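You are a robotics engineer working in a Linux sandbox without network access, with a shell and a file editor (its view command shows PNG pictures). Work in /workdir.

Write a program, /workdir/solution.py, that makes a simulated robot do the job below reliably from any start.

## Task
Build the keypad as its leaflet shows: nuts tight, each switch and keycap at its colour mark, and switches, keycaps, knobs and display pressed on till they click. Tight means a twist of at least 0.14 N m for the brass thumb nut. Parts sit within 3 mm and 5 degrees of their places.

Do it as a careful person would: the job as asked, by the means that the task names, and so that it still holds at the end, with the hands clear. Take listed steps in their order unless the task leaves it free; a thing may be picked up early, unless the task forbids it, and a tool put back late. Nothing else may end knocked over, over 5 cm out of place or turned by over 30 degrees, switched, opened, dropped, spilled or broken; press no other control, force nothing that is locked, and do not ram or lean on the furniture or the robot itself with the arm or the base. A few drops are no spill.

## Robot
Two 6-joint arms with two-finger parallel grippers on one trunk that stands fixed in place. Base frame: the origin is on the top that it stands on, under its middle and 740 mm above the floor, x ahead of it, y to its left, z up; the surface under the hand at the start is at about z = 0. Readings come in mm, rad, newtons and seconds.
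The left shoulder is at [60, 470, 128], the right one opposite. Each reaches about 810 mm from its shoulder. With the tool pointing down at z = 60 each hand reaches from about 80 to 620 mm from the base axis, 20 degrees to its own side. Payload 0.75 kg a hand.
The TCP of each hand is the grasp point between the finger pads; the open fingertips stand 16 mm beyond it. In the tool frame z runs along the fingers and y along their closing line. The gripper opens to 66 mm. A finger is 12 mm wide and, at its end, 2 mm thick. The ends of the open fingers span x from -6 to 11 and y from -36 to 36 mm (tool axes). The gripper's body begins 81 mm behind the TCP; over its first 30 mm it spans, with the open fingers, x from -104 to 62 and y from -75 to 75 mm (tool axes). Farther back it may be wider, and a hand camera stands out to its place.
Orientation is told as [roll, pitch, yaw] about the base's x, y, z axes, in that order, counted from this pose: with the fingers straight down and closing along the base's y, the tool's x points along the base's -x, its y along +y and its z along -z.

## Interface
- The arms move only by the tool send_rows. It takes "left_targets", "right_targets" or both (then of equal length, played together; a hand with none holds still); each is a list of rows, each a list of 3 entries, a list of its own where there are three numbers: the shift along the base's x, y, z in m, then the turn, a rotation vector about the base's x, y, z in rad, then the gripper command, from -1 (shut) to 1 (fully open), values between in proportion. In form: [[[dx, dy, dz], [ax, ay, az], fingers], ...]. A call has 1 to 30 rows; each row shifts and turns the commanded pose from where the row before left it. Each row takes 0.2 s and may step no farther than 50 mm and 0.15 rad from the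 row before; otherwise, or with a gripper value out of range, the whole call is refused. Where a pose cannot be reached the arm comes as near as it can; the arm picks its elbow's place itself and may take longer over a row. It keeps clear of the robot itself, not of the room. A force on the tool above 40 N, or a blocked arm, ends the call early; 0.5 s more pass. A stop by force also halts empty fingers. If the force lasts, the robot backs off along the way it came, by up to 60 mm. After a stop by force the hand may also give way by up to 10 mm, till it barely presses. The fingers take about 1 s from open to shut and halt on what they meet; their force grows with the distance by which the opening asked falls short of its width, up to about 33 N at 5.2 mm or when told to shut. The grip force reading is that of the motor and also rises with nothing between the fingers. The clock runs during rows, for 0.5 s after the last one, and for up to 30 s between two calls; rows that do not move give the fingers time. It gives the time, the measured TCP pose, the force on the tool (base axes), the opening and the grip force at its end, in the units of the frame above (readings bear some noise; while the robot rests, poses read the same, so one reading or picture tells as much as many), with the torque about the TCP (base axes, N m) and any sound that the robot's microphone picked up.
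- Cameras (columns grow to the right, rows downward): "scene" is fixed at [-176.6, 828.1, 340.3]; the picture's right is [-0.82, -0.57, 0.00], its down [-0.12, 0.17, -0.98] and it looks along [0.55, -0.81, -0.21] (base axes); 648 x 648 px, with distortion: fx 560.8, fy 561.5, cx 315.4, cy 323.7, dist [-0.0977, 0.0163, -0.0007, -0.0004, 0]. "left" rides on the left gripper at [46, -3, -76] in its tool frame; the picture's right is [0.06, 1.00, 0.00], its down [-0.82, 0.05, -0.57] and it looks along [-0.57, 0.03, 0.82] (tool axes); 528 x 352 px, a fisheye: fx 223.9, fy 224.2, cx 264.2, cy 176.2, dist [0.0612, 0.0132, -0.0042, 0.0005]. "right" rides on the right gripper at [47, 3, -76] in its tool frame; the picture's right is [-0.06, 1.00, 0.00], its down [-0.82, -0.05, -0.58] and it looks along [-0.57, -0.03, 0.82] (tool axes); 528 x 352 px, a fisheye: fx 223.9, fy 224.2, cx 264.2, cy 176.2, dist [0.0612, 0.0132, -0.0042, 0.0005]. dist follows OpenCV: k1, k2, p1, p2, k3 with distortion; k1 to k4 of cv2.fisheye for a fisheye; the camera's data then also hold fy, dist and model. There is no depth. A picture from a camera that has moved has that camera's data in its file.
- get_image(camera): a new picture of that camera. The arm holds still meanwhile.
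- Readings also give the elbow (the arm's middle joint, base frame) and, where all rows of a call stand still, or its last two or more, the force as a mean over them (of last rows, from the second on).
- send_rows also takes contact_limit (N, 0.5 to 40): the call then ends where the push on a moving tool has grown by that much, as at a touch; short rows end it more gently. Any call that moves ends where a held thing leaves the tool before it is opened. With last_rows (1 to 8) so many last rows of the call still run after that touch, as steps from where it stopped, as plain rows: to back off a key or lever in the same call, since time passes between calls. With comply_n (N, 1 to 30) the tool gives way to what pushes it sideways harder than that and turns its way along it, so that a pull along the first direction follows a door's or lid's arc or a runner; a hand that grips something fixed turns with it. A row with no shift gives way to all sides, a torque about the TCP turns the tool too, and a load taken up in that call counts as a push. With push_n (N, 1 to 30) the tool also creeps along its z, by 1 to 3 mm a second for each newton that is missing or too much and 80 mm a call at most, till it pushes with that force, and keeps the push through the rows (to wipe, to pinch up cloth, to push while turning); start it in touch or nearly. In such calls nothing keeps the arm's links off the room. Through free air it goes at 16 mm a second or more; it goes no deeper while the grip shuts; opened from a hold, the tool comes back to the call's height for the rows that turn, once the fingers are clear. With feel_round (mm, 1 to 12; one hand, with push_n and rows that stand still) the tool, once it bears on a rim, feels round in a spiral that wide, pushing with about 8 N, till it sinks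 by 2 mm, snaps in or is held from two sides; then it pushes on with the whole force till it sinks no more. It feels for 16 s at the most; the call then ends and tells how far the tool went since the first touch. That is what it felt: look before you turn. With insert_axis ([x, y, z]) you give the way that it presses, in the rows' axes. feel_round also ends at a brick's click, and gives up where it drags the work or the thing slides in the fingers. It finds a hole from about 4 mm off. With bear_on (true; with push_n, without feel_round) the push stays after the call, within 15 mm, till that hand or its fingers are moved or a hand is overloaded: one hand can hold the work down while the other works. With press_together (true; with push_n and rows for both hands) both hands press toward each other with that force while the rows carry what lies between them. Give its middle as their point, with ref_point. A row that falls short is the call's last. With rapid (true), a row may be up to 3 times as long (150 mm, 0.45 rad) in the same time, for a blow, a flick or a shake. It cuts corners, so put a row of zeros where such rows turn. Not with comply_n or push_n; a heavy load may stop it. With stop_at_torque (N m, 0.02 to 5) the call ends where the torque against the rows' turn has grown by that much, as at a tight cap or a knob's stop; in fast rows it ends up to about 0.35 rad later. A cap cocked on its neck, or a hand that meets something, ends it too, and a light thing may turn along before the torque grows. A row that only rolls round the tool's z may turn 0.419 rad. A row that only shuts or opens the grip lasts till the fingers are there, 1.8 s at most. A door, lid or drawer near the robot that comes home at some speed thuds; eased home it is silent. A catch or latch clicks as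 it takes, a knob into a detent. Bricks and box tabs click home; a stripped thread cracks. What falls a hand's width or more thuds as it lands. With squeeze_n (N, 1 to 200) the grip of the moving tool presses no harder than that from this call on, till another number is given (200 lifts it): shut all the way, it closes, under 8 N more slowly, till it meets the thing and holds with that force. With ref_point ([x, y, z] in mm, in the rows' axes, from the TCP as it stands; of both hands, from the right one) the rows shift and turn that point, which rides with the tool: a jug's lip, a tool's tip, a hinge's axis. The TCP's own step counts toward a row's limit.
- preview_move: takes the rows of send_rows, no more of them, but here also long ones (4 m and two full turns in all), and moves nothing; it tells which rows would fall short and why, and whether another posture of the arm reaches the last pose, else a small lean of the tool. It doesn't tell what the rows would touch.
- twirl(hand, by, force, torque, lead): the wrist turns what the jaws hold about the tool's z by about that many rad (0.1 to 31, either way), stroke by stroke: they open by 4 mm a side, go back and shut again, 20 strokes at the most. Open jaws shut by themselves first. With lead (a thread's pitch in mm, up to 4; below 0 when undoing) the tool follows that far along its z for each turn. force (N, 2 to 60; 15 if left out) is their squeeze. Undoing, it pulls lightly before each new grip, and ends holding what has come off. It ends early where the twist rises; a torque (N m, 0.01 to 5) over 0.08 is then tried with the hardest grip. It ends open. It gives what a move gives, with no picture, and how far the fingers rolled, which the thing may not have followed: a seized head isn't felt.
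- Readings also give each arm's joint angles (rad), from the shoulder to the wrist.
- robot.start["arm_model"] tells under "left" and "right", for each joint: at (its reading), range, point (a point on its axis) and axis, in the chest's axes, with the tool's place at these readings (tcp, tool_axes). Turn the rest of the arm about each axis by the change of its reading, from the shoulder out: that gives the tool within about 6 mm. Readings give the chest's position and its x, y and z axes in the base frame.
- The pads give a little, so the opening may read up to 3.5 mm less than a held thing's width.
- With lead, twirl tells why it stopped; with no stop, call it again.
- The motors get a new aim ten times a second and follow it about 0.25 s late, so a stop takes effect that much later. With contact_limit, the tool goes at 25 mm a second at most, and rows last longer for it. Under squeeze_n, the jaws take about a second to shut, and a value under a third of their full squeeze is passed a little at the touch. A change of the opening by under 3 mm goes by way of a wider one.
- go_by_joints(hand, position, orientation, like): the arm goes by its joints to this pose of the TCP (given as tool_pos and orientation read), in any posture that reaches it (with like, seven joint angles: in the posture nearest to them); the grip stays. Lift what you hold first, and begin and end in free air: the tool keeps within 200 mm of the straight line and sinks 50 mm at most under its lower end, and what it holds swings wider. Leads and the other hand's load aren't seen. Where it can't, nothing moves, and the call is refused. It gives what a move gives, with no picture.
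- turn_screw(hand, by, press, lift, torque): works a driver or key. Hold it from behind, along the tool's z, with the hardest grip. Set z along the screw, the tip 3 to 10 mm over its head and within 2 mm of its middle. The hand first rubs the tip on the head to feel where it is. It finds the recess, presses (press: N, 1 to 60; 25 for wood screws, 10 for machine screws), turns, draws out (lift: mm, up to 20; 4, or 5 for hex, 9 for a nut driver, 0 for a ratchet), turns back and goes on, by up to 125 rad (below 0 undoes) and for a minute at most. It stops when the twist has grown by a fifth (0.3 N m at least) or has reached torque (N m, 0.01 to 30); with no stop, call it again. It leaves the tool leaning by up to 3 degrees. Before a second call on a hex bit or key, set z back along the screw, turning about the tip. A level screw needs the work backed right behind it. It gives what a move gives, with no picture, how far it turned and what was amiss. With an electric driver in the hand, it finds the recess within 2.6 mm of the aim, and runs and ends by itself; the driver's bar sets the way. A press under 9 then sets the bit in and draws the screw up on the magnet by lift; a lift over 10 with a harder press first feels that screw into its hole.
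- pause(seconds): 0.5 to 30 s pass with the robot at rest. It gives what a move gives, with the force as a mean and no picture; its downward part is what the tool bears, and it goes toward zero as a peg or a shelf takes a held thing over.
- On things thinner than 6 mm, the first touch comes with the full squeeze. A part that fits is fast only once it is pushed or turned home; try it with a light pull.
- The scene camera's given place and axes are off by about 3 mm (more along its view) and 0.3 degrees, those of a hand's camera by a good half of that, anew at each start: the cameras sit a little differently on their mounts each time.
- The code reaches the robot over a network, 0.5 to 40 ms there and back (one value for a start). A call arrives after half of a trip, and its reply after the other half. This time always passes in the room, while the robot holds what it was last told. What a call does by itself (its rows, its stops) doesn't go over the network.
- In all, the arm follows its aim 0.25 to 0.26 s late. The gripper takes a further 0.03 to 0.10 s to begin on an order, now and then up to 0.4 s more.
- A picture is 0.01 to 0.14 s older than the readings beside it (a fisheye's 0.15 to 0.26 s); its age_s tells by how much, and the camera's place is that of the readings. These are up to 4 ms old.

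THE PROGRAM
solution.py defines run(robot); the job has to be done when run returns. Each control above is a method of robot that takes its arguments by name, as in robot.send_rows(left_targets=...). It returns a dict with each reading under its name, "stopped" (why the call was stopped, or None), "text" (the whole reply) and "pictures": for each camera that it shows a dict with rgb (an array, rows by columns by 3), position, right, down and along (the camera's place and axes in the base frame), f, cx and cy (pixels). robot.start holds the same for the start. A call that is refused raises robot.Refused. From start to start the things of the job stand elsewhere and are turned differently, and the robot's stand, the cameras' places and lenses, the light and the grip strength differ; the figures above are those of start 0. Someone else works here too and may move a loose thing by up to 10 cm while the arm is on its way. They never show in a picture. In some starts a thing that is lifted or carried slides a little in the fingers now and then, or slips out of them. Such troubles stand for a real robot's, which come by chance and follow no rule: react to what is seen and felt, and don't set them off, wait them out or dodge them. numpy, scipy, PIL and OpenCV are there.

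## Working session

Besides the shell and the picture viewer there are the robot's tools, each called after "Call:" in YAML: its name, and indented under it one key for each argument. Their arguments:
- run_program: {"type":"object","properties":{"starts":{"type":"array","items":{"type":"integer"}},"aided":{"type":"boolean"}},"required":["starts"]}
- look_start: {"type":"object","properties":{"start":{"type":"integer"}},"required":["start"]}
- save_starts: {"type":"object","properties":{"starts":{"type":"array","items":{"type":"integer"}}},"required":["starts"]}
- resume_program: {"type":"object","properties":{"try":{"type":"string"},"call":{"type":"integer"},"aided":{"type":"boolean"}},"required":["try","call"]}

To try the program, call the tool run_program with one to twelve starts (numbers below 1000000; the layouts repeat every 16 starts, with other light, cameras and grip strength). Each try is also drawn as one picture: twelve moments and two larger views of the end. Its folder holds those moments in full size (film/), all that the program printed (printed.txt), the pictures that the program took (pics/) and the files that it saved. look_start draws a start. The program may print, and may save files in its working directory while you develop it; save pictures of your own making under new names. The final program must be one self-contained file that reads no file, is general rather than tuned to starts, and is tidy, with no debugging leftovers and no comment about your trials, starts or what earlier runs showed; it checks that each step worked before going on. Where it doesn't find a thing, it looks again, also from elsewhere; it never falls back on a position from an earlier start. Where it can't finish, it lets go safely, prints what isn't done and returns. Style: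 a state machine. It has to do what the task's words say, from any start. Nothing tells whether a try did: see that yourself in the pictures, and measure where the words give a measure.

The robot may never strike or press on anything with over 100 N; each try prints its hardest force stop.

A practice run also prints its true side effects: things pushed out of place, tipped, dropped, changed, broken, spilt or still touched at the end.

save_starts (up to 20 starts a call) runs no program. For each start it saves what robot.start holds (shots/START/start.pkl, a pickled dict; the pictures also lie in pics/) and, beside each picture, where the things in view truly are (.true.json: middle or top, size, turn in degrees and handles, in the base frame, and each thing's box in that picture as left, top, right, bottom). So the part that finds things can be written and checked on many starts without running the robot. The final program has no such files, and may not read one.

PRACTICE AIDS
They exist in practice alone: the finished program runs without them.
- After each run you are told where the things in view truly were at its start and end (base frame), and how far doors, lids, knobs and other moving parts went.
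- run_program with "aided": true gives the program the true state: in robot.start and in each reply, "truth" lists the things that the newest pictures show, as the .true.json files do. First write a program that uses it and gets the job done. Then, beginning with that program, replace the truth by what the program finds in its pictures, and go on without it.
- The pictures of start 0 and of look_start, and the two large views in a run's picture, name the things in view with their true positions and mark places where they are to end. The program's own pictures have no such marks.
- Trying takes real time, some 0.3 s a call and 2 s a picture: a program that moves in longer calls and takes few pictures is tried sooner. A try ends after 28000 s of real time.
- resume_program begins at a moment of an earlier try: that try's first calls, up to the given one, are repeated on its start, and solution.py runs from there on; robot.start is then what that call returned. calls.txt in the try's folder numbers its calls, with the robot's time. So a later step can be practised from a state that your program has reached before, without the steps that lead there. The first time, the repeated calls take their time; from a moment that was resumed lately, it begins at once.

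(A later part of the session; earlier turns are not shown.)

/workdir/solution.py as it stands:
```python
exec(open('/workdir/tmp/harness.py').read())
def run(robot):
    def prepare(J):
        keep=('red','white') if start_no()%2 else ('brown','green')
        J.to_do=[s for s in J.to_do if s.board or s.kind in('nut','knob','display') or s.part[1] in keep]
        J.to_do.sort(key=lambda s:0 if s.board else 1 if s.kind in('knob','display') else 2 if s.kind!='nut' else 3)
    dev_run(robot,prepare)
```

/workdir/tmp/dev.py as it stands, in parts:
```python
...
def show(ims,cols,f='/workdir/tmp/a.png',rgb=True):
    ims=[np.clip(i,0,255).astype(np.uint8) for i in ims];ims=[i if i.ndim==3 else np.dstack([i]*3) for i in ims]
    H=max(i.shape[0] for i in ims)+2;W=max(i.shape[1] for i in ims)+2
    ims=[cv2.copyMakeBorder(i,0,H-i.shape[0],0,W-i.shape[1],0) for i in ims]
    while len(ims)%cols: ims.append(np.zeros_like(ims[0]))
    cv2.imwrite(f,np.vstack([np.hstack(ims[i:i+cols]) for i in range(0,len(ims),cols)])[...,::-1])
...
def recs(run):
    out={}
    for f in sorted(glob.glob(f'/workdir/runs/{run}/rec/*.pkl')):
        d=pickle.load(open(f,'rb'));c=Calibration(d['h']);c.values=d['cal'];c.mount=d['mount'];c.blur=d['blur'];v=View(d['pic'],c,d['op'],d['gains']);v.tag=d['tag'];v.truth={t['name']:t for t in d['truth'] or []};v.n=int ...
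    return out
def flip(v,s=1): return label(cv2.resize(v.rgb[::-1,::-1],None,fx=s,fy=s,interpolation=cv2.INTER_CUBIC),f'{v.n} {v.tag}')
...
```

```bash
cd /workdir; cat src/d_boards.py tmp/harness.py tmp/dev.py
```

```text
# ---------------------------------------------------------------- the large parts, followed by their outlines

def score_image(view, name):
    """An image that is high on things of this look and low around them."""
    if name not in view.scores:
        red, green, blue = cv2.split(view.rgb)
        brightest = np.maximum(np.maximum(red, green), blue)
        view.scores.update(green=2 * np.maximum(green - np.maximum(red, blue), 0),
                           pink=np.maximum(np.minimum(red - green, 3 * (blue - green) + 30), 0),
                           orange=np.maximum(red - green / 2 - blue / 2, 0), bright=brightest, dark=-brightest)
    return view.scores[name]


def square(length, width, height=0.0, middle=(0, 0)):
    corners = np.array([(-1, -1), (1, -1), (1, 1), (-1, 1)]) * (length / 2, width / 2) + middle
    return np.c_[corners, np.full(4, height)]


def circle(diameter, height, middle=(0, 0)):
    angles = np.arange(18) * np.pi / 9
    return np.c_[diameter / 2 * np.c_[np.cos(angles), np.sin(angles)] + middle, np.full(18, height)]


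def block(ring, bottom):
    """The lowest and the highest corner of the box under a ring."""
    return np.array([np.r_[ring.min(axis=0)[:2], bottom], ring.max(axis=0)])


class Outline:
    """Points on the top edge of a solid or of a hole in it; the look tells the solid from what lies beside it."""

    def __init__(self, look, ring, depth=0.0, hole=False, step=3.0):
        self.look, self.ring, self.depth, self.hole, self.step = look, ring, depth, hole, step
        ring = ring[::-1] if hole else ring
        if len(ring) == 4:
            self.points, self.directions = trace(np.vstack([ring, ring[:1]]), step, margin=1.5)
        else:
            self.points, self.directions = ring, unit(np.roll(ring, -1, axis=0) - np.roll(ring, 1, axis=0))
        self.outward = np.cross(self.directions, (0, 0, 1))

    def shifted(self, by):
        return Outline(self.look, self.ring + by, self.depth, self.hole, self.step)


class Board:
    """A large flat part.

    seat is its origin in the case's frame, blocks hide its outlines, and areas are (look, ring, weight) for the
    search from above."""

    def __init__(self, name, size, seat, outlines, blocks, areas):
        self.name, self.size, self.seat = name, np.array(size, float), np.array(seat, float)
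        self.outlines, self.blocks, self.areas = outlines, blocks, areas
        top = square(*size)
        self.rim = trace(np.vstack([top, top[:1]]), 10.0)[0]


COLOURS = ("red", "brown", "blue", "white", "green", "yellow")
KEY_X = dict(zip(COLOURS, (np.arange(6) - 2.5) * 19.05))
MAT_TOP, RACK_TOP, CASE_FEET = 8.0, 20.0, 2.0
STUD_X, STUD_Y, STUD_TOP = (-76, 76), -15.0, 22.0
ENCODERS = [(-105, 15), (105, 15)]
RIM = square(244, 6, 15.5, (0, 32))
MARKS = {colour: square(14.2, 5.5, 2, (x, -12.2)) for colour, x in KEY_X.items()}
HEADER = square(12, 5, 5.6, (0, 16))
CHIPS = [HEADER, square(10, 10, 2.8, (-57, 18))]
CASE = Board("case", (244, 70, 10), (0, 0, 0),
             [Outline("dark", square(244, 70, 10), 10), Outline("orange", RIM, 5.5)],
             [block(RIM, 10) + [(0.3,), (-0.3,)]],
             [("dark", square(244, 64, 10, (0, -3)), 1), ("orange", RIM, 10)])
CIRCUIT = Board("circuit board", (232, 56, 1.6), (0, STUD_Y + 13, 10),
                [Outline("green", square(232, 56, 1.6), 1.6)]
                + [Outline("green", circle(5.8, 1.6, (x, -13)), 1.6, hole=True) for x in STUD_X],
                [block(square(13, 13, 9, at), 1.6) for at in ENCODERS]
                + [block(square(7, 7, 20, at), 1.6) for at in ENCODERS],
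                [("green", square(232, 56, 1.6), 1)]
                + [("green", ring, -6) for ring in CHIPS + [square(12, 12, 8, at) for at in ENCODERS]])
DAMPER = Board("damper", (172, 28, 3), (0, STUD_Y, 11.6),
               [Outline("pink", square(172, 28, 3), 3), Outline("pink", square(112.6, 16.6, 3), 3, hole=True)]
               + [Outline("pink", circle(5.8, 3, (x, 0)), 3, hole=True) for x in STUD_X], [],
               [("pink", square(172, 28, 3), 1), ("pink", square(112, 16, 3), -1.5)])
PLATE = Board("switch plate", (176, 31, 2), (0, STUD_Y, 14.6),
              [Outline("dark", square(176, 31, 2), 2)]
              + [Outline("bright", ring, step=1.5) for colour, ring in MARKS.items() if colour != "brown"], [],
              [("dark", square(176, 31, 2), 1), ("dark", square(190, 45, 2), -0.4)]
              + [(colour, MARKS[colour], 10) for colour in ("red", "blue", "green", "yellow")])
BOARDS = (CIRCUIT, DAMPER, PLATE)


def stack(boards, blocks=()):
    """The case with these boards on it, as one part."""
    outlines, blocks = list(CASE.outlines), CASE.blocks + list(blocks)
    for board in boards:
        blocks += [entry + board.seat for entry in board.blocks]
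        blocks.append(block(square(*board.size), 0) + board.seat + [(0.3,), (-0.3,)])
        shown = board.outlines[1:] if board is PLATE else board.outlines[:board is CIRCUIT or PLATE not in boards]
        outlines += [outline.shifted(board.seat) for outline in shown]
    areas = [("green", square(232, 56, 11.6, CIRCUIT.seat[:2]), 1), ("orange", RIM, 10),
             ("green", square(*PLATE.size, PLATE.seat[:2]), -1)]
    return Board("keypad", CASE.size, CASE.seat, outlines, blocks, areas if boards else CASE.areas)


def hidden(eye, points, blocks):
    """Which points the blocks hide from the eye."""
    result = np.zeros(len(points), bool)
    toward = eye - points
    toward[np.abs(toward) < 1e-6] = 1e-6
    for low, high in blocks:
        first, second = (low - points) / toward, (high - points) / toward
        enter, leave = np.minimum(first, second).max(axis=1), np.maximum(first, second).min(axis=1)
        result |= (enter < leave) & (leave > 0.01) & (enter < 1)
    return result


def measure_outlines(view, board, frame, reach):
    """Finds the outlines near where they are expected.

    Returns the points in the part's frame, where the picture has them, weighted edge normals, whether they lie on
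    edges that run along or across the part, and how many points of either sort should have shown."""
    eye = apply(inverse(frame), view.camera[:3, 3])
    rows, expected = [], 0
    for outline in board.outlines:
        # Where a side shows, a narrow one blurs into the top edge; of a wide one the lower edge is taken.
        drop = np.outer((np.sum((eye - outline.points) * outline.outward, axis=1) > 0) * outline.depth, (0, 0, 1))
        directions = outline.directions @ frame[:3, :3].T
        pixels, normals = view.edge_normals(apply(frame, outline.points), directions)
        side = np.abs(np.sum((view.project(apply(frame, outline.points - drop)) - pixels) * normals, axis=1))
        wide = (side > 5) | (outline.look == "dark")
        points = outline.points - drop * np.where(wide, 1, 0.5)[:, None]
        pixels, normals = view.edge_normals(apply(frame, points), directions)
        offsets, strength = find_edges(score_image(view, outline.look), pixels, normals, reach)
        found = pixels + normals * offsets[:, None]
        usable = ~hidden(eye, points, board.blocks) & near_camera(view, apply(frame, points), 2.2)
        usable &= view.shows(found - 2.5 * normals) & view.shows(found + 2.5 * normals)
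        sorts = np.abs(outline.directions[:, :2]) > 0.7
        expected += sorts[usable].sum(axis=0)
        usable &= (strength > 10) & (np.abs(offsets) < reach)
        weights = 1 / np.hypot(1, np.where(wide, np.minimum(side, 1.5), side))
        rows.append((points[usable], found[usable], (normals * weights[:, None])[usable], sorts[usable]))
    return [np.vstack(column) for column in zip(*rows)] + [expected]


def follow_outlines(views, board, frame, spreads, reaches=(8, 6, 4, 3, 2, 2)):
    """Fits a part's pose to pictures. Returns the pose and the share of its outline that the pictures bear out."""
    step = np.zeros(6)
    for reach in reaches:
        measured = [measure_outlines(view, board, nudged(frame, step), reach) for view in views]

        def misses(values):
            trial = nudged(frame, values)
            return np.concatenate([np.sum((view.project(apply(trial, points)) - found) * normals, axis=1)
                                   for view, (points, found, normals, *_) in zip(views, measured)])

        for _ in range(2):
            errors, slopes = jacobian(misses, step, [0.01] * 3 + [1e-4] * 3)
            step = step + robust_step(slopes, errors, reach / 4, step, np.array(spreads) / 3)
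    good = np.vstack([entry[3] for entry in measured])[np.abs(errors) < 0.8].sum(axis=0)
    follow_outlines.last=(good,sum(entry[4] for entry in measured))  #dbg
    return nudged(frame, step), float(np.min(good / (5 + sum(entry[4] for entry in measured))))


def look_mask(view, look):
    """1 where a picture has this look, below 0 where it has not."""
    if look == "dark":
        return np.clip((105 + score_image(view, look)) / 20, -1, 1) * ~colour_mask(view.rgb, "green").astype(bool)
    if look in ("green", "pink"):
        return np.clip((score_image(view, look) - 22) / 12, -1, 1)
    return 1.2 * cv2.dilate(colour_mask(view.rgb, look), np.ones((3, 3), np.uint8)).astype(np.float32) - 0.2


def seen_from_above(views, images, grid):
    """The mean of the images where they show the grid's points, and the sum of their weights."""
    total, weights = 0, 0
    for view, image in zip(views, images):
        pixels = view.project(grid)
        weight = view.shows(pixels) & near_camera(view, grid, 1.5)
        weight = weight * (view.camera[2, 3] - grid[..., 2]) / np.linalg.norm(grid - view.camera[:3, 3], axis=-1)
        total, weights = total + (sample(image, pixels).T * weight.T ** 2).T, weights + weight ** 2
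    return (total.T / (weights.T + 1e-3)).T.astype(np.float32), weights


def search_board(views, board, floor, region=BENCH):
    """The score and the pose of the best match for a part that lies on a floor of this height."""
    cell, reach = 2.0, 66
    grid = ground_grid(region[0], region[1], floor + board.areas[0][1][0, 2] + 1, cell)
    evidence = {look: seen_from_above(views, [look_mask(view, look) for view in views], grid)[0]
                for look in {area[0] for area in board.areas}}
    best = []
    for yaw in np.radians(np.arange(0, 360, 4)):
        score = 0
        for look, image in evidence.items():
            kernel = np.zeros((2 * reach + 1, 2 * reach + 1), np.float32)
            for _, ring, weight in (area for area in board.areas if area[0] == look):
                corners = np.round((apply(level((0, 0, 0), yaw), ring)[:, 1::-1] / cell + reach) * 8).astype(np.int32)
                kernel += weight * cv2.fillConvexPoly(np.zeros_like(kernel), corners, 1, shift=3)
            score = score + cv2.filter2D(image, -1, kernel, borderType=cv2.BORDER_CONSTANT)
        at = np.unravel_index(np.argmax(score), score.shape)
        best.append((score[at], level(np.r_[grid[at][:2], floor], yaw)))
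    return max(best, key=lambda entry: entry[0])
# dev harness: exec'd inside solution.py during development
exec(open('/workdir/tmp/dev.py').read())
import re,traceback
LOG=open('log.txt','w')
def log(*a): print(*a,file=LOG,flush=True)
def start_no(): return int(os.getcwd().split('start')[-1].split('_')[0])
def text(r): return ' '.join(l for l in r['text'].split('\n') if not re.match(r'(left_|right_|chest|time:|stops so far|hardest press|(left|right) joints allow)',l)).strip()[:200]
def ps(F): return '%s %s'%(F[:3,3].round(1),np.degrees(Rotation.from_matrix(F[:3,:3]).as_euler('xyz')).round(1))
class Spy:
    def __init__(s,robot): s.r=robot;s.start=robot.start;s.n=0;s.truth={};s.Refused=robot.Refused;s.last=None;s.time=0;s.tag=''
    def __getattr__(s,name):
        f=getattr(s.r,name)
        def call(**k):
            r=f(**k);s.n+=1;s.last=r;s.time=r.get('time',s.time)
            for t in r.get('truth') or []: s.truth[t['name']]=t
            if name!='get_image' and text(r): log('  #%d'%s.n,name,{a:b for a,b in k.items() if a.startswith('stop')} or '','|',text(r))
            return r
        return call
def _look(a):
    r=a.robot.get_image(camera=a.side);p=r['pictures'][a.side]
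    d=dict(h=a.side,pic=p,tag=a.robot.tag,op=float(a.reading('opening')),truth=r.get('truth'),cal=a.calibration.values.copy(),mount=a.calibration.mount,gains=a.gains,blur=a.calibration.blur)
    os.makedirs('rec',exist_ok=True);pickle.dump(d,open('rec/%04d.pkl'%a.robot.n,'wb'))
    v=View(p,a.calibration,float(a.reading('opening')),a.gains);v.n=a.robot.n;return v
Arm.look=_look
def traced(cls):
    import functools
    for name in 'survey clear_way move_case fetch_board lay_board check_board find_part pick_part set_part_down check_hold align_part press_part press_from_above check_part run_nut_down take_nut_anew tighten_nut recover lose_part finish take_back final_check'.split():
        if not hasattr(cls,name): continue
        def wrap_(f,name):
            @functools.wraps(f)
            def g(s):
                s.robot.tag=name+' '+(s.step.name if s.to_do else '');log('%s #%d t=%.0f cpu=%.0f wall=%.0f'%(s.robot.tag,s.robot.n,s.robot.time,time.process_time(),time.time()-T0));return f(s)
            return g
        setattr(cls,name,wrap_(getattr(cls,name),name))
T0=time.time();traced(Job)
def dev_run(robot,prepare=None):
    import contextlib
    J=Job(Spy(robot))
    if prepare: prepare(J)
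    try:
        with contextlib.redirect_stdout(LOG): J.run()
    except Exception: log(traceback.format_exc())
    log('END t=%.0f'%J.robot.time)
import glob,pickle,sys,time,os
import numpy as np
np.set_printoptions(precision=2,suppress=True,linewidth=200)
def log(*a): print(*a)
def ps(F): return '%s %s'%(F[:3,3].round(1),np.degrees(Rotation.from_matrix(F[:3,:3]).as_euler('xyz')).round(1))
for _f in sorted(glob.glob('/workdir/src/[a-y]_*.py')): exec(compile(open(_f).read(),_f,'exec'))
def survey_data(st):
    f=glob.glob(f'/workdir/runs/01[12]_start{st}/data.pkl')[0];return pickle.load(open(f,'rb'))
def survey_views(st,h):
    D=survey_data(st);c=Calibration(h)
    V=[View(d['pic'],c,d['r'][h+'_opening']) for d in D['data'] if d['h']==h]
    op=[v for v in V if v.opening>60];fit_mount(c,op);g=white_balance(op)
    for v in V: v.refresh(g)
    T={}
    for t in D['start']['truth']+sum([d['truth'] for d in D['data']],[]):
        n=t['name']
        if 'nut' in n: n+=str(int(t['centre'][1])//20)
        T.setdefault(n,t)
    return c,V,g,T
def show(ims,cols,f='/workdir/tmp/a.png',rgb=True):
    ims=[np.clip(i,0,255).astype(np.uint8) for i in ims];ims=[i if i.ndim==3 else np.dstack([i]*3) for i in ims]
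    H=max(i.shape[0] for i in ims)+2;W=max(i.shape[1] for i in ims)+2
    ims=[cv2.copyMakeBorder(i,0,H-i.shape[0],0,W-i.shape[1],0) for i in ims]
    while len(ims)%cols: ims.append(np.zeros_like(ims[0]))
    cv2.imwrite(f,np.vstack([np.hstack(ims[i:i+cols]) for i in range(0,len(ims),cols)])[...,::-1])
def label(im,t,c=(255,255,0),at=(2,11)):
    im=np.ascontiguousarray(np.clip(im,0,255).astype(np.uint8));cv2.putText(im,str(t),at,0,.4,c,1);return im
HH={'left':{'pink':(22,.5),'orange':(22,2),'green':(16,8)},'right':{'red':(13,3),'yellow':(13,2),'green':(13,3),'blue':(13,3),'orange':(22,2),'purple':(12,3)}}
def mosaic(V,lo,hi,z,step=1.0):
    G=ground_grid(lo,hi,z,step);S=[]
    for v in V:
        uv=v.project(G);im=sample(v.rgb,uv);im[~(v.shows(uv)&near_camera(v,G))]=np.nan;S.append(im)
    import warnings
    with warnings.catch_warnings():
        warnings.simplefilter('ignore');return np.nan_to_num(np.nanmean(S,0))
def rec_views(run):
    out=[]
    for d in pickle.load(open(glob.glob(f'/workdir/runs/{run}/rec.pkl')[0],'rb')):
        c=Calibration(d['h']);c.values=d['cal'];c.mount=d['mount'];c.blur=d.get('blur',.8);v=View(d['pic'],c,d['op'],d['gains']);v.tag=d['tag'];v.truth={t['name']:t for t in d['truth'] or []};out.append(v)
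    return out
def crop(v,at,r=32,s=5):
    c=v.project(np.array(at,float));g=np.stack(np.meshgrid(np.arange(-r,r,1/s),np.arange(-r,r,1/s)),-1)
    return cv2.remap(v.rgb,(c-g).astype(np.float32),None,cv2.INTER_CUBIC)
def cal_views(st,h,f='cal1.pkl'):
    c,V,g,T=survey_views(st,h);c.values=pickle.load(open('/workdir/tmp/'+f,'rb'))[st,h];V=[v for v in V if v.opening>60]
    for v in V:v.refresh(g)
    return c,V,g,T
def recs(run):
    out={}
    for f in sorted(glob.glob(f'/workdir/runs/{run}/rec/*.pkl')):
        d=pickle.load(open(f,'rb'));c=Calibration(d['h']);c.values=d['cal'];c.mount=d['mount'];c.blur=d['blur'];v=View(d['pic'],c,d['op'],d['gains']);v.tag=d['tag'];v.truth={t['name']:t for t in d['truth'] or []};v.n=int(f[-8:-4]);out[v.n]=v
    return out
def flip(v,s=1): return label(cv2.resize(v.rgb[::-1,::-1],None,fx=s,fy=s,interpolation=cv2.INTER_CUBIC),f'{v.n} {v.tag}')
def overlay(v,items,s=2,im=None):
    "items: (points in world, colour)"
    im=np.clip(cv2.resize(v.rgb,None,fx=s,fy=s,interpolation=cv2.INTER_CUBIC),0,255).astype(np.uint8).copy()
    for p,c in items:
        for q in (v.project(p)+.5)*s-.5:
            if np.all(abs(q)<5000): cv2.circle(im,(int(q[0]*8),int(q[1]*8)),8,c,-1,shift=3)
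    return label(im[::-1,::-1],f'{getattr(v,"n","")} {getattr(v,"tag","")}')
def board_pts(v,B,F): return apply(F,measure_outlines(v,B,F,2)[0])
def looks(st):
    "close looks of run 025: list of (at,[views],truth)"
    V=recs(f'025_start{st}');B=pickle.load(open(f'/workdir/runs/025_start{st}/B.pkl','rb'));out=[]
    for i,at in enumerate(B):
        vs=[v for v in V.values() if v.tag in((i,0),(i,1))]
        if not vs or at[0]<10 or np.hypot(at[0]-60,at[1]+470)<112: continue
        p=vs[0].project(at);T=pickle.load(open(f'/workdir/runs/025_start{st}/rec/%04d.pkl'%vs[0].n,'rb'))['truth']
        near=[t for t in T if ('key ' in t['name'] or 'keycap' in t['name'] or 'nut' in t['name']) and np.linalg.norm(np.array(t['centre'][:2])-at[:2])<24]
        out.append((at,vs,min(near,key=lambda t:np.linalg.norm(np.array(t['centre'][:2])-at[:2])) if near else None))
    return out
def run_survey(run,h='right'):
    V=[v for v in recs(run).values() if v.tag=='survey' and v.calibration.side==h];d=pickle.load(open(f'/workdir/runs/{run}/cal_{h}.pkl','rb'));T={}
    for v in V:
        c=v.calibration;c.values,c.mount,c.blur=d['cal'],d['mount'],d['blur'];v.refresh(d['gains']);T.update(v.truth)
    return V,T
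```

```bash
cd /workdir; cat src/a_base.py src/b_view.py
```

```text
"""Builds the keypad: boards onto the case, nuts, switches, keycaps, display and knobs.

Lengths are in mm, angles in rad, poses are 4 x 4 matrices. A part's own frame has its origin in
the middle of its underside, x along the key row (red to yellow) and y toward the orange rim.
"""
from collections import namedtuple
from copy import copy
from itertools import product

import cv2
import numpy as np
from scipy.spatial.transform import Rotation
from scipy.special import ndtri
from scipy.stats import theilslopes

cv2.setNumThreads(1)


# ---------------------------------------------------------------- poses

def pose(at=(0, 0, 0), turn=(0, 0, 0)):
    """The pose with this origin and this rotation vector."""
    result = np.eye(4)
    result[:3, :3] = cv2.Rodrigues(np.array(turn, float))[0]
    result[:3, 3] = at
    return result


def level(at, yaw=0.0):
    return pose(at, (0, 0, yaw))


def hand_down(at, yaw=0.0):
    """The tool pose with the fingers straight down."""
    return level(at, yaw) @ np.diag([-1.0, 1.0, -1.0, 1.0])


def inverse(frame):
    return np.linalg.inv(frame)


def apply(frame, points):
    return np.asarray(points, float) @ frame[:3, :3].T + frame[:3, 3]


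def turn_of(frame):
    return Rotation.from_matrix(frame[:3, :3]).as_rotvec()


def yaw_of(frame):
    return np.arctan2(frame[1, 0], frame[0, 0])


def tilt_of(frame):
    return np.arccos(np.clip(frame[2, 2], -1, 1))


def wrap(angle, period=2 * np.pi):
    return (angle + period / 2) % period - period / 2


def nudged(frame, step):
    """The frame shifted by step[:3] and turned about its own origin by step[3:], in outer axes."""
    result = pose(turn=step[3:]) @ frame
    result[:3, 3] = frame[:3, 3] + step[:3]
    return result


def step_to(start, goal):
    """The step that nudges start into goal."""
    return np.r_[goal[:3, 3] - start[:3, 3], turn_of(goal @ inverse(start))]


def unit(vectors):
    return vectors / (np.linalg.norm(vectors, axis=-1, keepdims=True) + 1e-12)


def first(entry):
    return entry[0]


def jacobian(function, values, steps):
    """The function's value and its slopes by finite differences."""
    here = function(values)
    columns = [(function(values + step * axis) - here) / step for step, axis in zip(steps, np.eye(len(values)))]
    return here, np.array(columns).T


def robust_step(slopes, errors, scale, offsets, spreads):
    """A Gauss-Newton step under a Cauchy loss, with a Gaussian prior that pulls the offsets to zero."""
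    weighted = slopes.T / (scale ** 2 + errors ** 2)
    prior = 1 / np.asarray(spreads, float) ** 2
    return -np.linalg.solve(weighted @ slopes + np.diag(prior), weighted @ errors + prior * offsets)


# ---------------------------------------------------------------- arm geometry

SHOULDERS = {"left": np.array([60.0, 470.0, 128.0]), "right": np.array([60.0, -470.0, 128.0])}
LINKS = [((0, 0, 0), 2), ((0, 0, 0), 1), ((59.55, 0, 300), 1), ((0, 0, 300), 2), ((0, 0, 0), 1), ((0, 0, 0), 2)]
WRIST_TO_TCP = 199.8
MOUNTS = {"left": pose((46.5, -2.8, -76.48), np.radians([-28.10, -26.45, 83.61])),
          "right": pose((46.42, 2.8, -76.28), np.radians([-26.89, -28.56, 90.22]))}


def chain(side, joints):
    """The tool's pose, and the axis and place of each joint."""
    frame, axes, places = pose(SHOULDERS[side]), [], []
    for angle, (offset, axis) in zip(joints, LINKS):
        frame = frame @ pose(offset, angle * np.eye(3)[axis])
        axes.append(frame[:3, axis])
        places.append(frame[:3, 3])
    return frame @ pose((0, 0, WRIST_TO_TCP)), np.array(axes), np.array(places)


def joints_for(side, tool):
    """The joint angles of a tool pose with the elbow up, or None out of reach."""
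    wrist = tool[:3, 3] - WRIST_TO_TCP * tool[:3, 2] - SHOULDERS[side]
    upper, lower, crook = np.hypot(59.55, 300), 300.0, np.arctan2(59.55, 300)
    span = np.linalg.norm(wrist)
    if not 60 < span < upper + lower:
        return None
    bend = np.arccos((span ** 2 - upper ** 2 - lower ** 2) / (2 * upper * lower))
    lean = np.arccos(wrist[2] / span) - np.arctan2(lower * np.sin(bend), upper + lower * np.cos(bend))
    swing = np.arctan2(wrist[1], wrist[0])
    rest = (inverse(level((0, 0, 0), swing) @ pose(turn=(0, lean + bend, 0))) @ tool)[:3, :3]
    return np.array([swing, lean - crook, bend + crook, np.arctan2(rest[1, 2], rest[0, 2]),
                     np.arccos(np.clip(rest[2, 2], -1, 1)), np.arctan2(rest[2, 1], -rest[2, 0])])


class Calibration:
    """How an arm's true pose differs from its readings, where its camera truly sits and how it blurs."""

    # Joint offsets, sag of shoulder and elbow, lean and height of the stand.
    SPREADS = np.array([0.02, 0.02, 0.02, 0.05, 0.05, 0.05, 0.008, 0.008, 0.004, 0.004, 1.0])

    def __init__(self, side):
        self.side = side
        self.values = np.zeros(len(self.SPREADS))
        self.mount, self.blur = MOUNTS[side], 1.0

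    def true_pose(self, joints, values=None):
        values = self.values if values is None else values
        forearm = np.sin(joints[1] + joints[2])
        sag = [0, values[6] * (np.sin(joints[1] + 0.2) + 0.6 * forearm - 1), values[7] * (forearm - 0.8), 0, 0, 0]
        shoulder = SHOULDERS[self.side]
        stand = pose(shoulder + (0, 0, values[10]), (values[8], values[9], 0)) @ pose(-shoulder)
        return stand @ chain(self.side, joints + values[:6] + sag)[0]

    def to_true(self, read):
        return self.true_pose(joints_for(self.side, read))

    def to_read(self, true):
        """The pose that the readings show when the tool is truly here, or None out of reach."""
        read = true
        for _ in range(6):
            joints = joints_for(self.side, read)
            if joints is None:
                return None
            read = read @ inverse(self.true_pose(joints)) @ true
        return read


# ---------------------------------------------------------------- pictures

FINGERTIP = 16.2      # how far the fingertips stand beyond the TCP
FINGER_MIDDLE = 3.5   # the tool x of the middle of the fingertips
# The outline of the +y finger as its camera sees it, y counted from the pad.
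FINGER_OUTLINE = np.array([(13.67, 13.44, -10), (8.46, 2, 16.16), (8.46, 0, 16.16), (-1.35, 0, 16.16),
                           (-23.81, 6.31, -45)])
FINGER_ROOT = np.array([(-25, 5, -62), (-30, 6, -80), (-30, 70, -80), (21, 70, -50), (20.5, 40, -35), (19, 14, -33),
                        (18, 18, -22)])
MAT_GREY = 140.0


def sample(image, pixels):
    pixels = np.atleast_2d(pixels).astype(np.float32)
    grid = pixels if pixels.ndim == 3 else pixels[None]
    values = cv2.remap(image, grid, None, cv2.INTER_LINEAR, borderMode=cv2.BORDER_REPLICATE)
    return values if pixels.ndim == 3 else values[0]


def trace(corners, step=4.0, margin=0.0):
    """Points along a line through the corners, and the line's direction at each."""
    points, directions = [], []
    for start, end in zip(corners[:-1], corners[1:]):
        length = np.linalg.norm(end - start)
        if length > 2 * margin:
            along = np.linspace(margin, length - margin, max(2, int(length / step)))
            points.append(start + np.outer(along / length, end - start))
            directions.append(np.tile((end - start) / length, (len(along), 1)))
    return np.vstack(points), np.vstack(directions)


def find_edges(score, pixels, normals, reach):
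    """For each pixel: how far along its normal the score falls most steeply, and by how much."""
    steps = np.arange(-reach - 1.5, reach + 1.51, 0.5)
    profile = sample(score, pixels[:, None] + normals[:, None] * steps[None, :, None])
    fall, steps = profile[:, :-4] - profile[:, 4:], steps[2:-2]
    best = 1 + np.argmax((fall * (1 - 0.3 * (steps / reach) ** 2))[:, 1:-1], axis=1)
    before, peak, after = (fall[np.arange(len(pixels)), best + k] for k in (-1, 0, 1))
    shift = np.clip(0.5 * (before - after) / np.minimum(before - 2 * peak + after, -1e-6), -1, 1)
    return steps[best] + 0.5 * shift, peak


class View:
    """A picture of a hand camera, with the arm's joints and opening at that moment."""

    def __init__(self, picture, calibration, opening, gains=(1, 1, 1)):
        self.calibration, self.opening = calibration, opening
        self.raw = np.asarray(picture["rgb"], np.uint8)
        self.focal = np.array([picture["f"], picture["fy"]])
        self.centre = np.array([picture["cx"], picture["cy"]])
        self.bend = np.array(picture["dist"][:4], float)
        camera = pose(picture["position"])
        camera[:3, :3] = Rotation.from_matrix(np.array([picture[k] for k in ("right", "down", "along")]).T).as_matrix()
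        self.joints = joints_for(calibration.side, camera @ inverse(MOUNTS[calibration.side]))
        self.refresh(gains)

    def refresh(self, gains):
        """Takes over the white balance and the calibration as it now stands."""
        self.rgb = self.raw * np.asarray(gains, np.float32)
        self.tool = self.calibration.true_pose(self.joints)
        self.camera = self.tool @ self.calibration.mount
        self.blur = self.calibration.blur
        self.free = self._free_pixels()
        self.scores = {}

    def _free_pixels(self):
        """1 where the picture shows the room, 0 on the fingers and outside the lens."""
        free = np.zeros(self.raw.shape[:2], np.uint8)
        cv2.circle(free, tuple(int(c) for c in self.centre), 250, 1, -1)
        free[[0, 1, -2, -1]] = 0
        outline = np.vstack([FINGER_OUTLINE, FINGER_ROOT, FINGER_OUTLINE[:1]])
        fingers = np.zeros_like(free)
        for sign in (1, -1):
            points = trace((outline + (0, self.opening / 2, 0)) * (1, sign, 1))[0]
            pixels = self.project(points, self.calibration.mount)
            cv2.fillPoly(fingers, [np.round(pixels * 8).astype(np.int32)], 1, shift=3)
        return (free & (1 - cv2.dilate(fingers, np.ones((3, 3), np.uint8)))).astype(np.float32)

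    def blank(self, points, margin=3):
        """Leaves out the pixels of a thing in the hand."""
        hull = cv2.convexHull(np.round(self.project(points)).astype(np.int32))
        covered = cv2.fillConvexPoly(np.zeros(self.free.shape, np.uint8), hull, 1)
        self.free = self.free * (1 - cv2.dilate(covered, np.ones((2 * margin + 1, 2 * margin + 1), np.uint8)))

    def in_tool(self):
        """The same picture with the tool's frame for its world."""
        view = copy(self)
        view.tool, view.camera = np.eye(4), self.calibration.mount
        return view

    def _bent(self, angle):
        return angle * (1 + angle ** 2 * np.polyval(self.bend[::-1], angle ** 2))

    def project(self, points, camera=None):
        camera = self.camera if camera is None else camera
        local = (points - camera[:3, 3]) @ camera[:3, :3]
        aside = np.hypot(local[..., 0], local[..., 1]) + 1e-9
        stretch = self._bent(np.minimum(np.arctan2(aside, local[..., 2]), 1.6)) / aside
        return self.centre + self.focal * local[..., :2] * stretch[..., None]

    def rays(self, pixels):
        """The direction of each pixel in the camera's own axes."""
        flat = (np.asarray(pixels, float) - self.centre) / self.focal
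        radius = np.linalg.norm(flat, axis=-1, keepdims=True) + 1e-9
        angles = np.linspace(0, 1.5, 300)
        angle = np.interp(radius, self._bent(angles), angles)
        return np.concatenate([flat / radius * np.sin(angle), np.cos(angle)], axis=-1)

    def on_plane(self, rays, height, camera=None):
        """Where rays of this camera meet a level plane."""
        camera = self.camera if camera is None else camera
        rays = rays @ camera[:3, :3].T
        return camera[:3, 3] + rays * ((height - camera[2, 3]) / np.minimum(rays[..., 2], -0.05))[..., None]

    def shows(self, pixels):
        return sample(self.free, pixels) > 0.99

    def edge_normals(self, points, directions, camera=None):
        """The pixels of points on edges, and unit normals toward the right of each edge's run."""
        pixels = self.project(points, camera)
        run = unit(self.project(points + 0.1 * directions, camera) - pixels)
        return pixels, np.c_[-run[:, 1], run[:, 0]]


def fit_mount(calibration, views):
    """Finds where the camera truly sits on the hand, and its blur, from the outline of the open fingers."""
    view = views[0]
    darkness = -np.percentile([v.raw.max(axis=2) for v in views], 60, axis=0).astype(np.float32)
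    opening = np.mean([v.opening for v in views])
    points, directions = trace(FINGER_OUTLINE + (0, opening / 2, 0), step=1.5, margin=2.5)
    points, directions = np.vstack([points, points * (1, -1, 1)]), np.vstack([directions, directions * (-1, 1, -1)])
    nominal, shift = MOUNTS[calibration.side], np.zeros(6)
    for reach in (12, 12, 8, 5, 3, 2, 2):
        pixels, normals = view.edge_normals(points, directions, nudged(nominal, shift))
        offsets, strength = find_edges(darkness, pixels, normals, reach)
        found = pixels + normals * offsets[:, None]

        def errors(values):
            return np.sum((view.project(points, nudged(nominal, values)) - found) * normals, axis=1)[strength > 15]

        here, slopes = jacobian(errors, shift, [0.01] * 3 + [1e-4] * 3)
        shift = shift + robust_step(slopes, here, reach / 3, shift, [1.7] * 3 + [0.002] * 3)
    calibration.mount = nudged(nominal, shift)
    contrast = sample(darkness, found - 4 * normals) - sample(darkness, found + 4 * normals)
    sharpness = np.median((strength / np.maximum(contrast, 1))[contrast > 40])
    calibration.blur = float(np.clip(1 / ndtri(0.5 + min(sharpness, 0.95) / 2) + 0.15, 0.7, 2.5))


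def ground_grid(low, high, height, step):
    """A grid of points on a level plane; rows run along x, columns along y."""
    xs, ys = np.meshgrid(np.arange(low[0], high[0], step), np.arange(low[1], high[1], step), indexing="ij")
    return np.stack([xs, ys, np.full_like(xs, height, dtype=float)], axis=-1)


def white_balance(views):
    """The gains that turn the mat a neutral grey."""
    points, colours = ground_grid((260, -380), (440, 380), 8, 6.0).reshape(-1, 3), []
    for view in views:
        pixels = view.project(points[np.linalg.norm(points - view.camera[:3, 3], axis=1) < 300])
        if len(pixels):
            colours.append(sample(view.raw, pixels)[view.shows(pixels)])
    return MAT_GREY / np.median(np.vstack(colours), axis=0)
```

```bash
cd /workdir; cat > tmp/v1.py <<'E'
exec(open('/workdir/tmp/dev.py').read())
A=recs('026_start0');B=recs('026_start14');C=recs('026_start7')
print(list(C)[28:48])
show([flip(A[139]),flip(A[127]),flip(B[100]),flip(B[105]),flip(B[128]),flip(B[136])],2)
E
python3 tmp/v1.py; grep -v "^TROUBLE\|^recover" runs/026_start7/log.txt | cut -c1-170 | sed -n '20,62p'
```

```text
[61, 63, 65, 74, 85, 87, 89, 102, 104, 106, 119, 121, 123, 137, 140, 142, 157, 159, 161, 176]
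move_case circuit board #82 t=151 cpu=46 wall=355
  locate keypad [260.4  16.1   7.3] [  0.    0.5 -88.3] 0.90 [212  46] [220  46]
  locate keypad [260.4  16.5   7.3] [  0.6   0.2 -88.5] 0.79 [395  58] [492  63]
  goal left [320.  -10.   12.3] [  0.   0. -30.] strain [0.0, 0.0]
  case #89 [260.   16.2   5.7] [  0.    0.  -88.8] 0.72 [143  13] [154  13]
  #97 send_rows  | stopped in row 5 (left hand): the held thing left the tool; the commanded pose is now the measured one
  locate keypad [269.6  18.1   7.5] [ -0.    0.1 -79.2] 0.62 [180   8] [180   8]
  locate keypad [269.4  17.9   7.4] [ -0.    0.2 -79.2] 0.62 [347   8] [364   8]
clear_way circuit board #104 t=194 cpu=53 wall=429
move_case circuit board #104 t=194 cpu=53 wall=429
  goal left [320.  -10.    7.4] [  0.   0. -30.] strain [0.0, 0.0]
  case #106 [269.2  17.7   6. ] [  0.    0.  -79.4] 0.71 [130  12] [152  12]
  #114 send_rows  | stopped in row 6 (left hand): the held thing left the tool; the commanded pose is now the measured one
  locate keypad [280.6  21.1   7.7] [  0.    0.1 -68. ] 0.76 [158  16] [158  16]
  locate keypad [280.5  20.9   8. ] [  1.2   0.4 -68. ] 0.68 [361  43] [449  58]
clear_way circuit board #121 t=225 cpu=58 wall=480
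move_case circuit board #121 t=225 cpu=58 wall=480
  goal left [320. -10.   8.] [  0.   0. -30.] strain [0.0, 0.0]
  case #123 [280.5  19.9   6.3] [  0.  -0. -68.] 0.71 [148  12] [153  12]
  #132 send_rows  | stopped in row 5 (left hand): the held thing left the tool; the commanded pose is now the measured one
  locate keypad [325.8 -44.4   9.4] [ -0.    0.1 -60.6] 0.05 [149   1] [188  15]
  locate keypad [288.2  22.3   9.6] [  1.    0.1 -60.6] 0.38 [300  23] [457  55]
clear_way circuit board #140 t=263 cpu=62 wall=542
move_case circuit board #140 t=263 cpu=62 wall=542
  goal left [320.  -10.    9.6] [  0.   0. -30.] strain [0.0, 0.0]
  case #142 [288.4  21.4   6.4] [  0.  -0. -61.] 0.71 [145  12] [153  12]
  #152 send_rows  | stopped in row 4 (left hand): the held thing left the tool; the commanded pose is now the measured one
  locate keypad [293.5  26.5   8.1] [ -0.1   0.3 -58.2] 0.82 [230  42] [230  46]
  locate keypad [293.4  26.6   7.9] [  0.4   0.1 -58.3] 0.81 [366  46] [372  52]
clear_way circuit board #159 t=298 cpu=67 wall=596
move_case circuit board #159 t=298 cpu=67 wall=596
  goal left [320.  -10.    7.9] [  0.   0. -30.] strain [0.0, 0.0]
  case #161 [293.7  25.2   6. ] [  0.1  -0.  -58.4] 0.71 [143  12] [153  12]
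  #171 send_rows  | stopped in row 4 (left hand): the held thing left the tool; the commanded pose is now the measured one
  locate keypad [297.8  27.    8.4] [  0.    0.3 -51.6] 0.55 [176  22] [176  35]
  locate keypad [299.8  27.2   5.6] [ -0.2   0.1 -52.2] 0.68 [205  42] [289  57]
clear_way circuit board #178 t=330 cpu=71 wall=642
move_case circuit board #178 t=330 cpu=71 wall=642
  goal left [320.  -10.    5.6] [  0.   0. -30.] strain [0.0, 0.0]
  case #180 [299.4  27.    6. ] [  0.    0.  -52.1] 0.71 [145  12] [152  12]
  #190 send_rows  | stopped in row 4 (left hand): the held thing left the tool; the commanded pose is now the measured one
  locate keypad [303.1  29.    8.1] [  0.1   0.3 -47.3] 0.56 [178  25] [178  40]
  locate keypad [303.7  29.1   6.8] [ -0.1  -0.  -47.5] 0.66 [273  42] [293  59]
```

View /workdir/tmp/a.png

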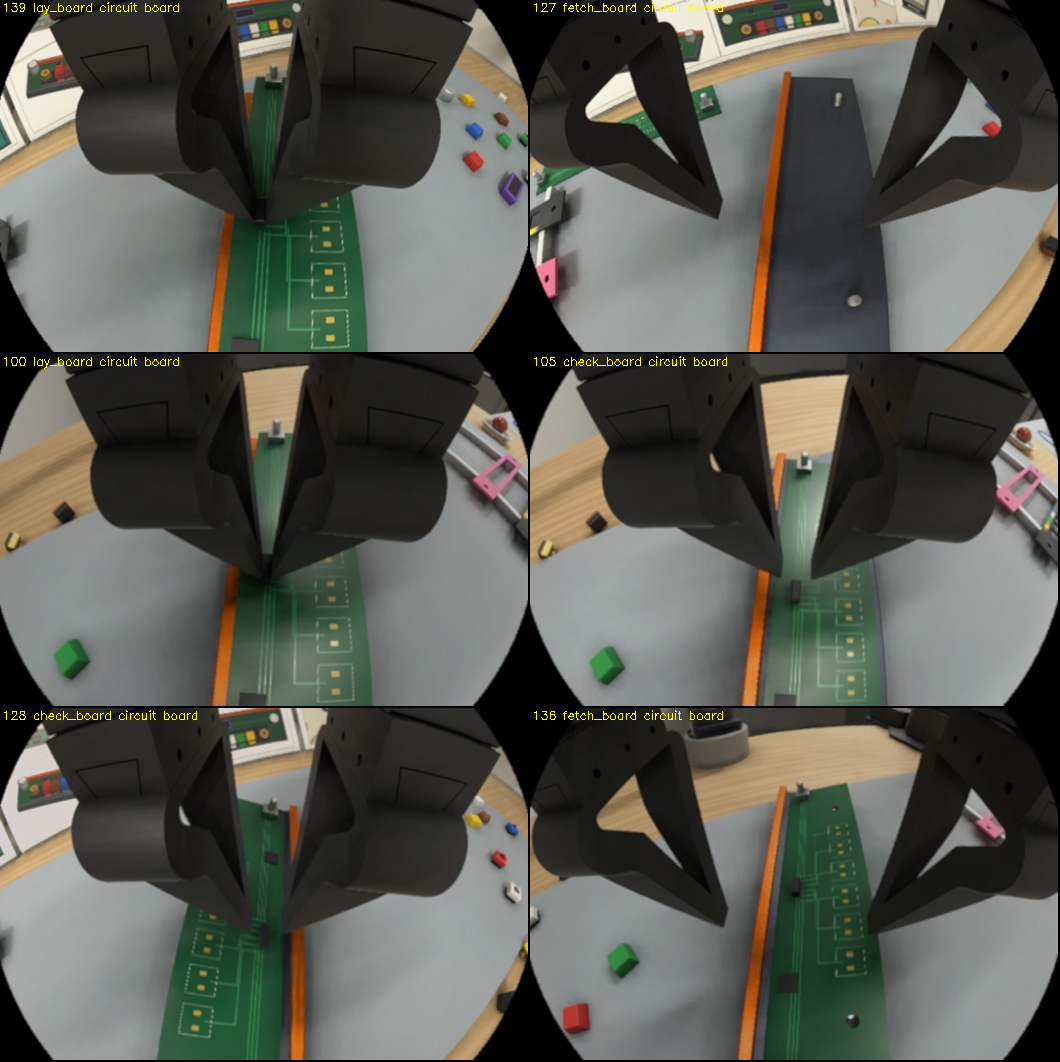

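```bash
cd /workdir; grep -n "def exp_case" -A48 tmp/exp.py | cut -c1-260; grep -n "def exp_boards" -A48 tmp/exp.py | cut -c1-260; sed -n '88,100p' runs/026_start7/calls.txt | cut -c1-250; ls runs/026_start7 runs/026_start7/film
```

```text
66:def exp_case(robot,L):
67-    sc,F=search_board(L.views,CASE,8,np.array([(60,-250),(560,250)]));F,q=follow_outlines(L.views,CASE,F,LEVEL)
68-    y0=yaw_of(F);y1=np.radians(-28);y1=y0+wrap(y1-y0,np.pi);goal=level((300,-20,8),y1)
69-    k=min((0,np.pi),key=lambda k:max(abs(j6(L,hand_down(f[:3,3]+(0,0,30),yaw_of(f)+k))) for f in (F,goal)))
70-    G=grip_pose((0,32,10.8),k)
71-    L.arrive(raised(F@G,60));v=snap(L,'case');F,q=follow_outlines([v],CASE,F,[5,5,3,.03,.03,.05]);log('case',ps(F),q)
72-    L.gap=24;L.land(raised(F@G,8),1.5);log(L.feel_down(14),ps(inverse(F@G)@L.true_pose()));state(L);L.shift((0,0,3));L.set_gap(0);state(L);L.shift((0,0,35),6);state(L)
73-    L.move(line(L.aim,raised(L.to_read(goal@G),32),15));L.shift((0,0,-35),5,rest=1);L.set_gap(24);L.shift((0,0,60));v=snap(L,'after')
74-    F,q=follow_outlines([v],CASE,goal,LEVEL,(16,12,8,6,4,3,2,2));F[2,3]=8;return F
75-def exp_boards(robot,L,F):
76-    placed=[]
77-    for B in BOARDS:
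78-        sc,P=search_board(L.views,B,20,np.array([(60,100),(560,450)]));P,q=follow_outlines(L.views,B,P,LEVEL)
79-        if B is DAMPER and np.sin(yaw_of(P))>0: P=P@level((0,0,0),np.pi)
80-        seat=F@pose(B.seat)
81-        G,k=min([(grip_pose((-32*np.cos(k),0,-1.5),k),k) for k in (0,np.pi)],key=lambda o:reach_of('left',(seat@o[0])[:3,3]))
82-        L.gap=66;L.go(raised(seat@G@pose((40,0,0)),42),over=70);v=snap(L,'case')
83-        F,q=follow_outlines([v],stack(placed),F,LEVEL);F=level(F[:3,3],yaw_of(F));seat=F@pose(B.seat)
84-        L.arrive(raised(P@G@pose((40,0,0)),40),over=80);v=snap(L,'board');P,q=follow_outlines([v],B,P,LEVEL);P=level(P[:3,3],yaw_of(P))
85-        L.gap=min(66,B.size[1]+14);L.land(raised(P@G,8),1.5);L.sink_to((P@G)[2,3]);L.set_gap(0);held=inverse(L.true_pose())@P
86-        L.arrive(raised(seat@inverse(held),35),over=80,pace=30);v=snap(L,'held')
87-        H,q=follow_outlines([v],B,v.tool@held,[2,2,2,.03,.03,.02],(6,4,3,2,2));held=inverse(v.tool)@H
88-        m=L.land(raised(seat@inverse(held),STUD_TOP-B.seat[2]+2.5),.5)
89-        v=snap(L,'hover');H,q=follow_outlines([v],B,v.tool@held,[1,1,1,.01,.01,.01],(3,2,2));log('hover',B.name,q,ps(inverse(seat)@H))
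90-        log('sink',L.sink_to((seat@inverse(held))[2,3]+(9.5 if B is CIRCUIT else 3)));state(L)
91-        v=snap(L,'down');H,q=follow_outlines([v],B,v.tool@held,[1,1,1,.05,.05,.01],(6,4,3,2,2));log('down',q,ps(inverse(seat)@H))
92-        L.set_gap(min(66,B.size[1]+8));L.shift((0,0,40));placed.append(B);v=snap(L,'after');log('after',tr(robot,N[B.name]),tr(robot,N['case']))
93-    L.gap=66;L.go(hand_down((300,330,150)),over=100)
94-    return F
95-def exp_stack(R,F):
96-    K=stack(BOARDS);V=[]
97-    for x,k in ((-50,0),(50,np.pi)):
98-        R.go(F@grip_pose((x,-10,70),k),over=110);V.append(snap(R,'stack'))
99-    sc,F=search_board(V,K,8,np.array([F[:2,3]-160,F[:2,3]+160]));log('search',sc,ps(F))
100-    for v in V: log(ps(follow_outlines([v],K,F,[5,5,5,.03,.03,.05])[0]))
101-    F,q=follow_outlines(V,K,F,[5,5,5,.01,.01,.05]);log('case',ps(F),q);return F
102-def truths(robot,*keys): log('  truth',[(t['name'][:9],t['centre'],t['yaw'],t['tilt'],t['foot_top_z']) for t in pickle.load(open('rec/%04d.pkl'%robot.n,'rb'))['truth'] if any(k in t['name'] for k in keys)])
103-FLIP=np.diag([-1,1,-1,1.])
104-def hover(R,part,held,F,site,h=6,blocks=(),off=(0,0)):
105-    "site: pose of the part at first contact, in the case frame"
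106-    S=SHAPES[part[0]];K=stack(BOARDS,blocks);want=0 if site[0,3]>0 else np.pi
107-    if S.period: site=min((site@level((0,0,0),k) for k in np.arange(0,6.2,S.period)),key=lambda s:abs(wrap(yaw_of(s@inverse(held)@FLIP)-want)))
108-    else: at=held[:3,3];held=FLIP.copy();held[:3,3]=at;site=site@level((0,0,0),want)
109-    goal=lambda h: raised(F@pose((*off,0))@site@inverse(held),h)
110-    R.arrive(goal(25),over=80);v=snap(R,'over');v.blank(apply(v.tool@held,S.corners));F,q=follow_outlines([v],K,F,[3,3,3,.005,.005,.02],(8,6,4,3,2,2));log('case',ps(F),q)
111-    m=R.land(goal(h),.7);state(R,'hover');v=snap(R,'hover');v.blank(apply(v.tool@held,S.corners));F,q=follow_outlines([v],K,F,[3,3,3,.005,.005,.02],(4,3,2,2));e=inverse(F@site)@v.tool@held;log('case',ps(F),q,'part',ps(e))
112-    if np.linalg.norm(step_to(v.tool,goal(h))[:2])>.8 or e[2,3]<0: m=R.land(goal(h),.7);state(R,'hover2')
113-    return F,site,held
114-def roll(R,by,step=.41,rest=0,down=0,**o):
75:def exp_boards(robot,L,F):
76-    placed=[]
77-    for B in BOARDS:
78-        sc,P=search_board(L.views,B,20,np.array([(60,100),(560,450)]));P,q=follow_outlines(L.views,B,P,LEVEL)
79-        if B is DAMPER and np.sin(yaw_of(P))>0: P=P@level((0,0,0),np.pi)
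80-        seat=F@pose(B.seat)
81-        G,k=min([(grip_pose((-32*np.cos(k),0,-1.5),k),k) for k in (0,np.pi)],key=lambda o:reach_of('left',(seat@o[0])[:3,3]))
82-        L.gap=66;L.go(raised(seat@G@pose((40,0,0)),42),over=70);v=snap(L,'case')
83-        F,q=follow_outlines([v],stack(placed),F,LEVEL);F=level(F[:3,3],yaw_of(F));seat=F@pose(B.seat)
84-        L.arrive(raised(P@G@pose((40,0,0)),40),over=80);v=snap(L,'board');P,q=follow_outlines([v],B,P,LEVEL);P=level(P[:3,3],yaw_of(P))
85-        L.gap=min(66,B.size[1]+14);L.land(raised(P@G,8),1.5);L.sink_to((P@G)[2,3]);L.set_gap(0);held=inverse(L.true_pose())@P
86-        L.arrive(raised(seat@inverse(held),35),over=80,pace=30);v=snap(L,'held')
87-        H,q=follow_outlines([v],B,v.tool@held,[2,2,2,.03,.03,.02],(6,4,3,2,2));held=inverse(v.tool)@H
88-        m=L.land(raised(seat@inverse(held),STUD_TOP-B.seat[2]+2.5),.5)
89-        v=snap(L,'hover');H,q=follow_outlines([v],B,v.tool@held,[1,1,1,.01,.01,.01],(3,2,2));log('hover',B.name,q,ps(inverse(seat)@H))
90-        log('sink',L.sink_to((seat@inverse(held))[2,3]+(9.5 if B is CIRCUIT else 3)));state(L)
91-        v=snap(L,'down');H,q=follow_outlines([v],B,v.tool@held,[1,1,1,.05,.05,.01],(6,4,3,2,2));log('down',q,ps(inverse(seat)@H))
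92-        L.set_gap(min(66,B.size[1]+8));L.shift((0,0,40));placed.append(B);v=snap(L,'after');log('after',tr(robot,N[B.name]),tr(robot,N['case']))
93-    L.gap=66;L.go(hand_down((300,330,150)),over=100)
94-    return F
95-def exp_stack(R,F):
96-    K=stack(BOARDS);V=[]
97-    for x,k in ((-50,0),(50,np.pi)):
98-        R.go(F@grip_pose((x,-10,70),k),over=110);V.append(snap(R,'stack'))
99-    sc,F=search_board(V,K,8,np.array([F[:2,3]-160,F[:2,3]+160]));log('search',sc,ps(F))
100-    for v in V: log(ps(follow_outlines([v],K,F,[5,5,5,.03,.03,.05])[0]))
101-    F,q=follow_outlines(V,K,F,[5,5,5,.01,.01,.05]);log('case',ps(F),q);return F
102-def truths(robot,*keys): log('  truth',[(t['name'][:9],t['centre'],t['yaw'],t['tilt'],t['foot_top_z']) for t in pickle.load(open('rec/%04d.pkl'%robot.n,'rb'))['truth'] if any(k in t['name'] for k in keys)])
103-FLIP=np.diag([-1,1,-1,1.])
104-def hover(R,part,held,F,site,h=6,blocks=(),off=(0,0)):
105-    "site: pose of the part at first contact, in the case frame"
106-    S=SHAPES[part[0]];K=stack(BOARDS,blocks);want=0 if site[0,3]>0 else np.pi
107-    if S.period: site=min((site@level((0,0,0),k) for k in np.arange(0,6.2,S.period)),key=lambda s:abs(wrap(yaw_of(s@inverse(held)@FLIP)-want)))
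108-    else: at=held[:3,3];held=FLIP.copy();held[:3,3]=at;site=site@level((0,0,0),want)
109-    goal=lambda h: raised(F@pose((*off,0))@site@inverse(held),h)
110-    R.arrive(goal(25),over=80);v=snap(R,'over');v.blank(apply(v.tool@held,S.corners));F,q=follow_outlines([v],K,F,[3,3,3,.005,.005,.02],(8,6,4,3,2,2));log('case',ps(F),q)
111-    m=R.land(goal(h),.7);state(R,'hover');v=snap(R,'hover');v.blank(apply(v.tool@held,S.corners));F,q=follow_outlines([v],K,F,[3,3,3,.005,.005,.02],(4,3,2,2));e=inverse(F@site)@v.tool@held;log('case',ps(F),q,'part',ps(e))
112-    if np.linalg.norm(step_to(v.tool,goal(h))[:2])>.8 or e[2,3]<0: m=R.land(goal(h),.7);state(R,'hover2')
113-    return F,site,held
114-def roll(R,by,step=.41,rest=0,down=0,**o):
115-    n=int(np.ceil(abs(by)/step));A=[raised(R.aim@pose(turn=(0,0,by*k/n)),-down*k/n) for k in range(1,n+1)]
116-    return R.follow(A+A[-1:]*rest,**o)
88 171.8 s send_rows
89 171.8 s get_image
90 174.8 s send_rows
91 175.9 s send_rows
92 177.0 s send_rows
93 178.1 s send_rows
94 178.8 s send_rows
95 180.1 s send_rows
96 182.1 s send_rows
97 183.6 s send_rows
98 184.9 s send_rows
99 186.2 s send_rows
100 187.0 s go_by_joints
runs/026_start7:
calls.txt
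film
film.png
log.txt
pics
printed.txt
rec
solution.py

runs/026_start7/film:
00_0s.png
01_30s.png
02_55s.png
03_80s.png
04_120s.png
05_157s.png
06_186s.png
07_246s.png
08_293s.png
09_364s.png
10_431s.png
11_516s.png
```

```bash
cd /workdir; grep -l "left the tool" runs/*/log.txt | while read f; do echo $f $(grep -c "left the tool" $f); done; grep -h "case shut\|rim" runs/02[2-4]*/log.txt | head -20 | cut -c1-200; cat runs/026_start7/printed.txt | cut -c1-300 | head -20
```

```text
runs/018_start7/log.txt 1
runs/019_start2/log.txt 2
runs/019_start3/log.txt 1
runs/022_start4/log.txt 1
runs/023_start2/log.txt 1
runs/023_start4/log.txt 1
runs/024_start2/log.txt 1
runs/026_start5/log.txt 4
runs/026_start7/log.txt 7
```

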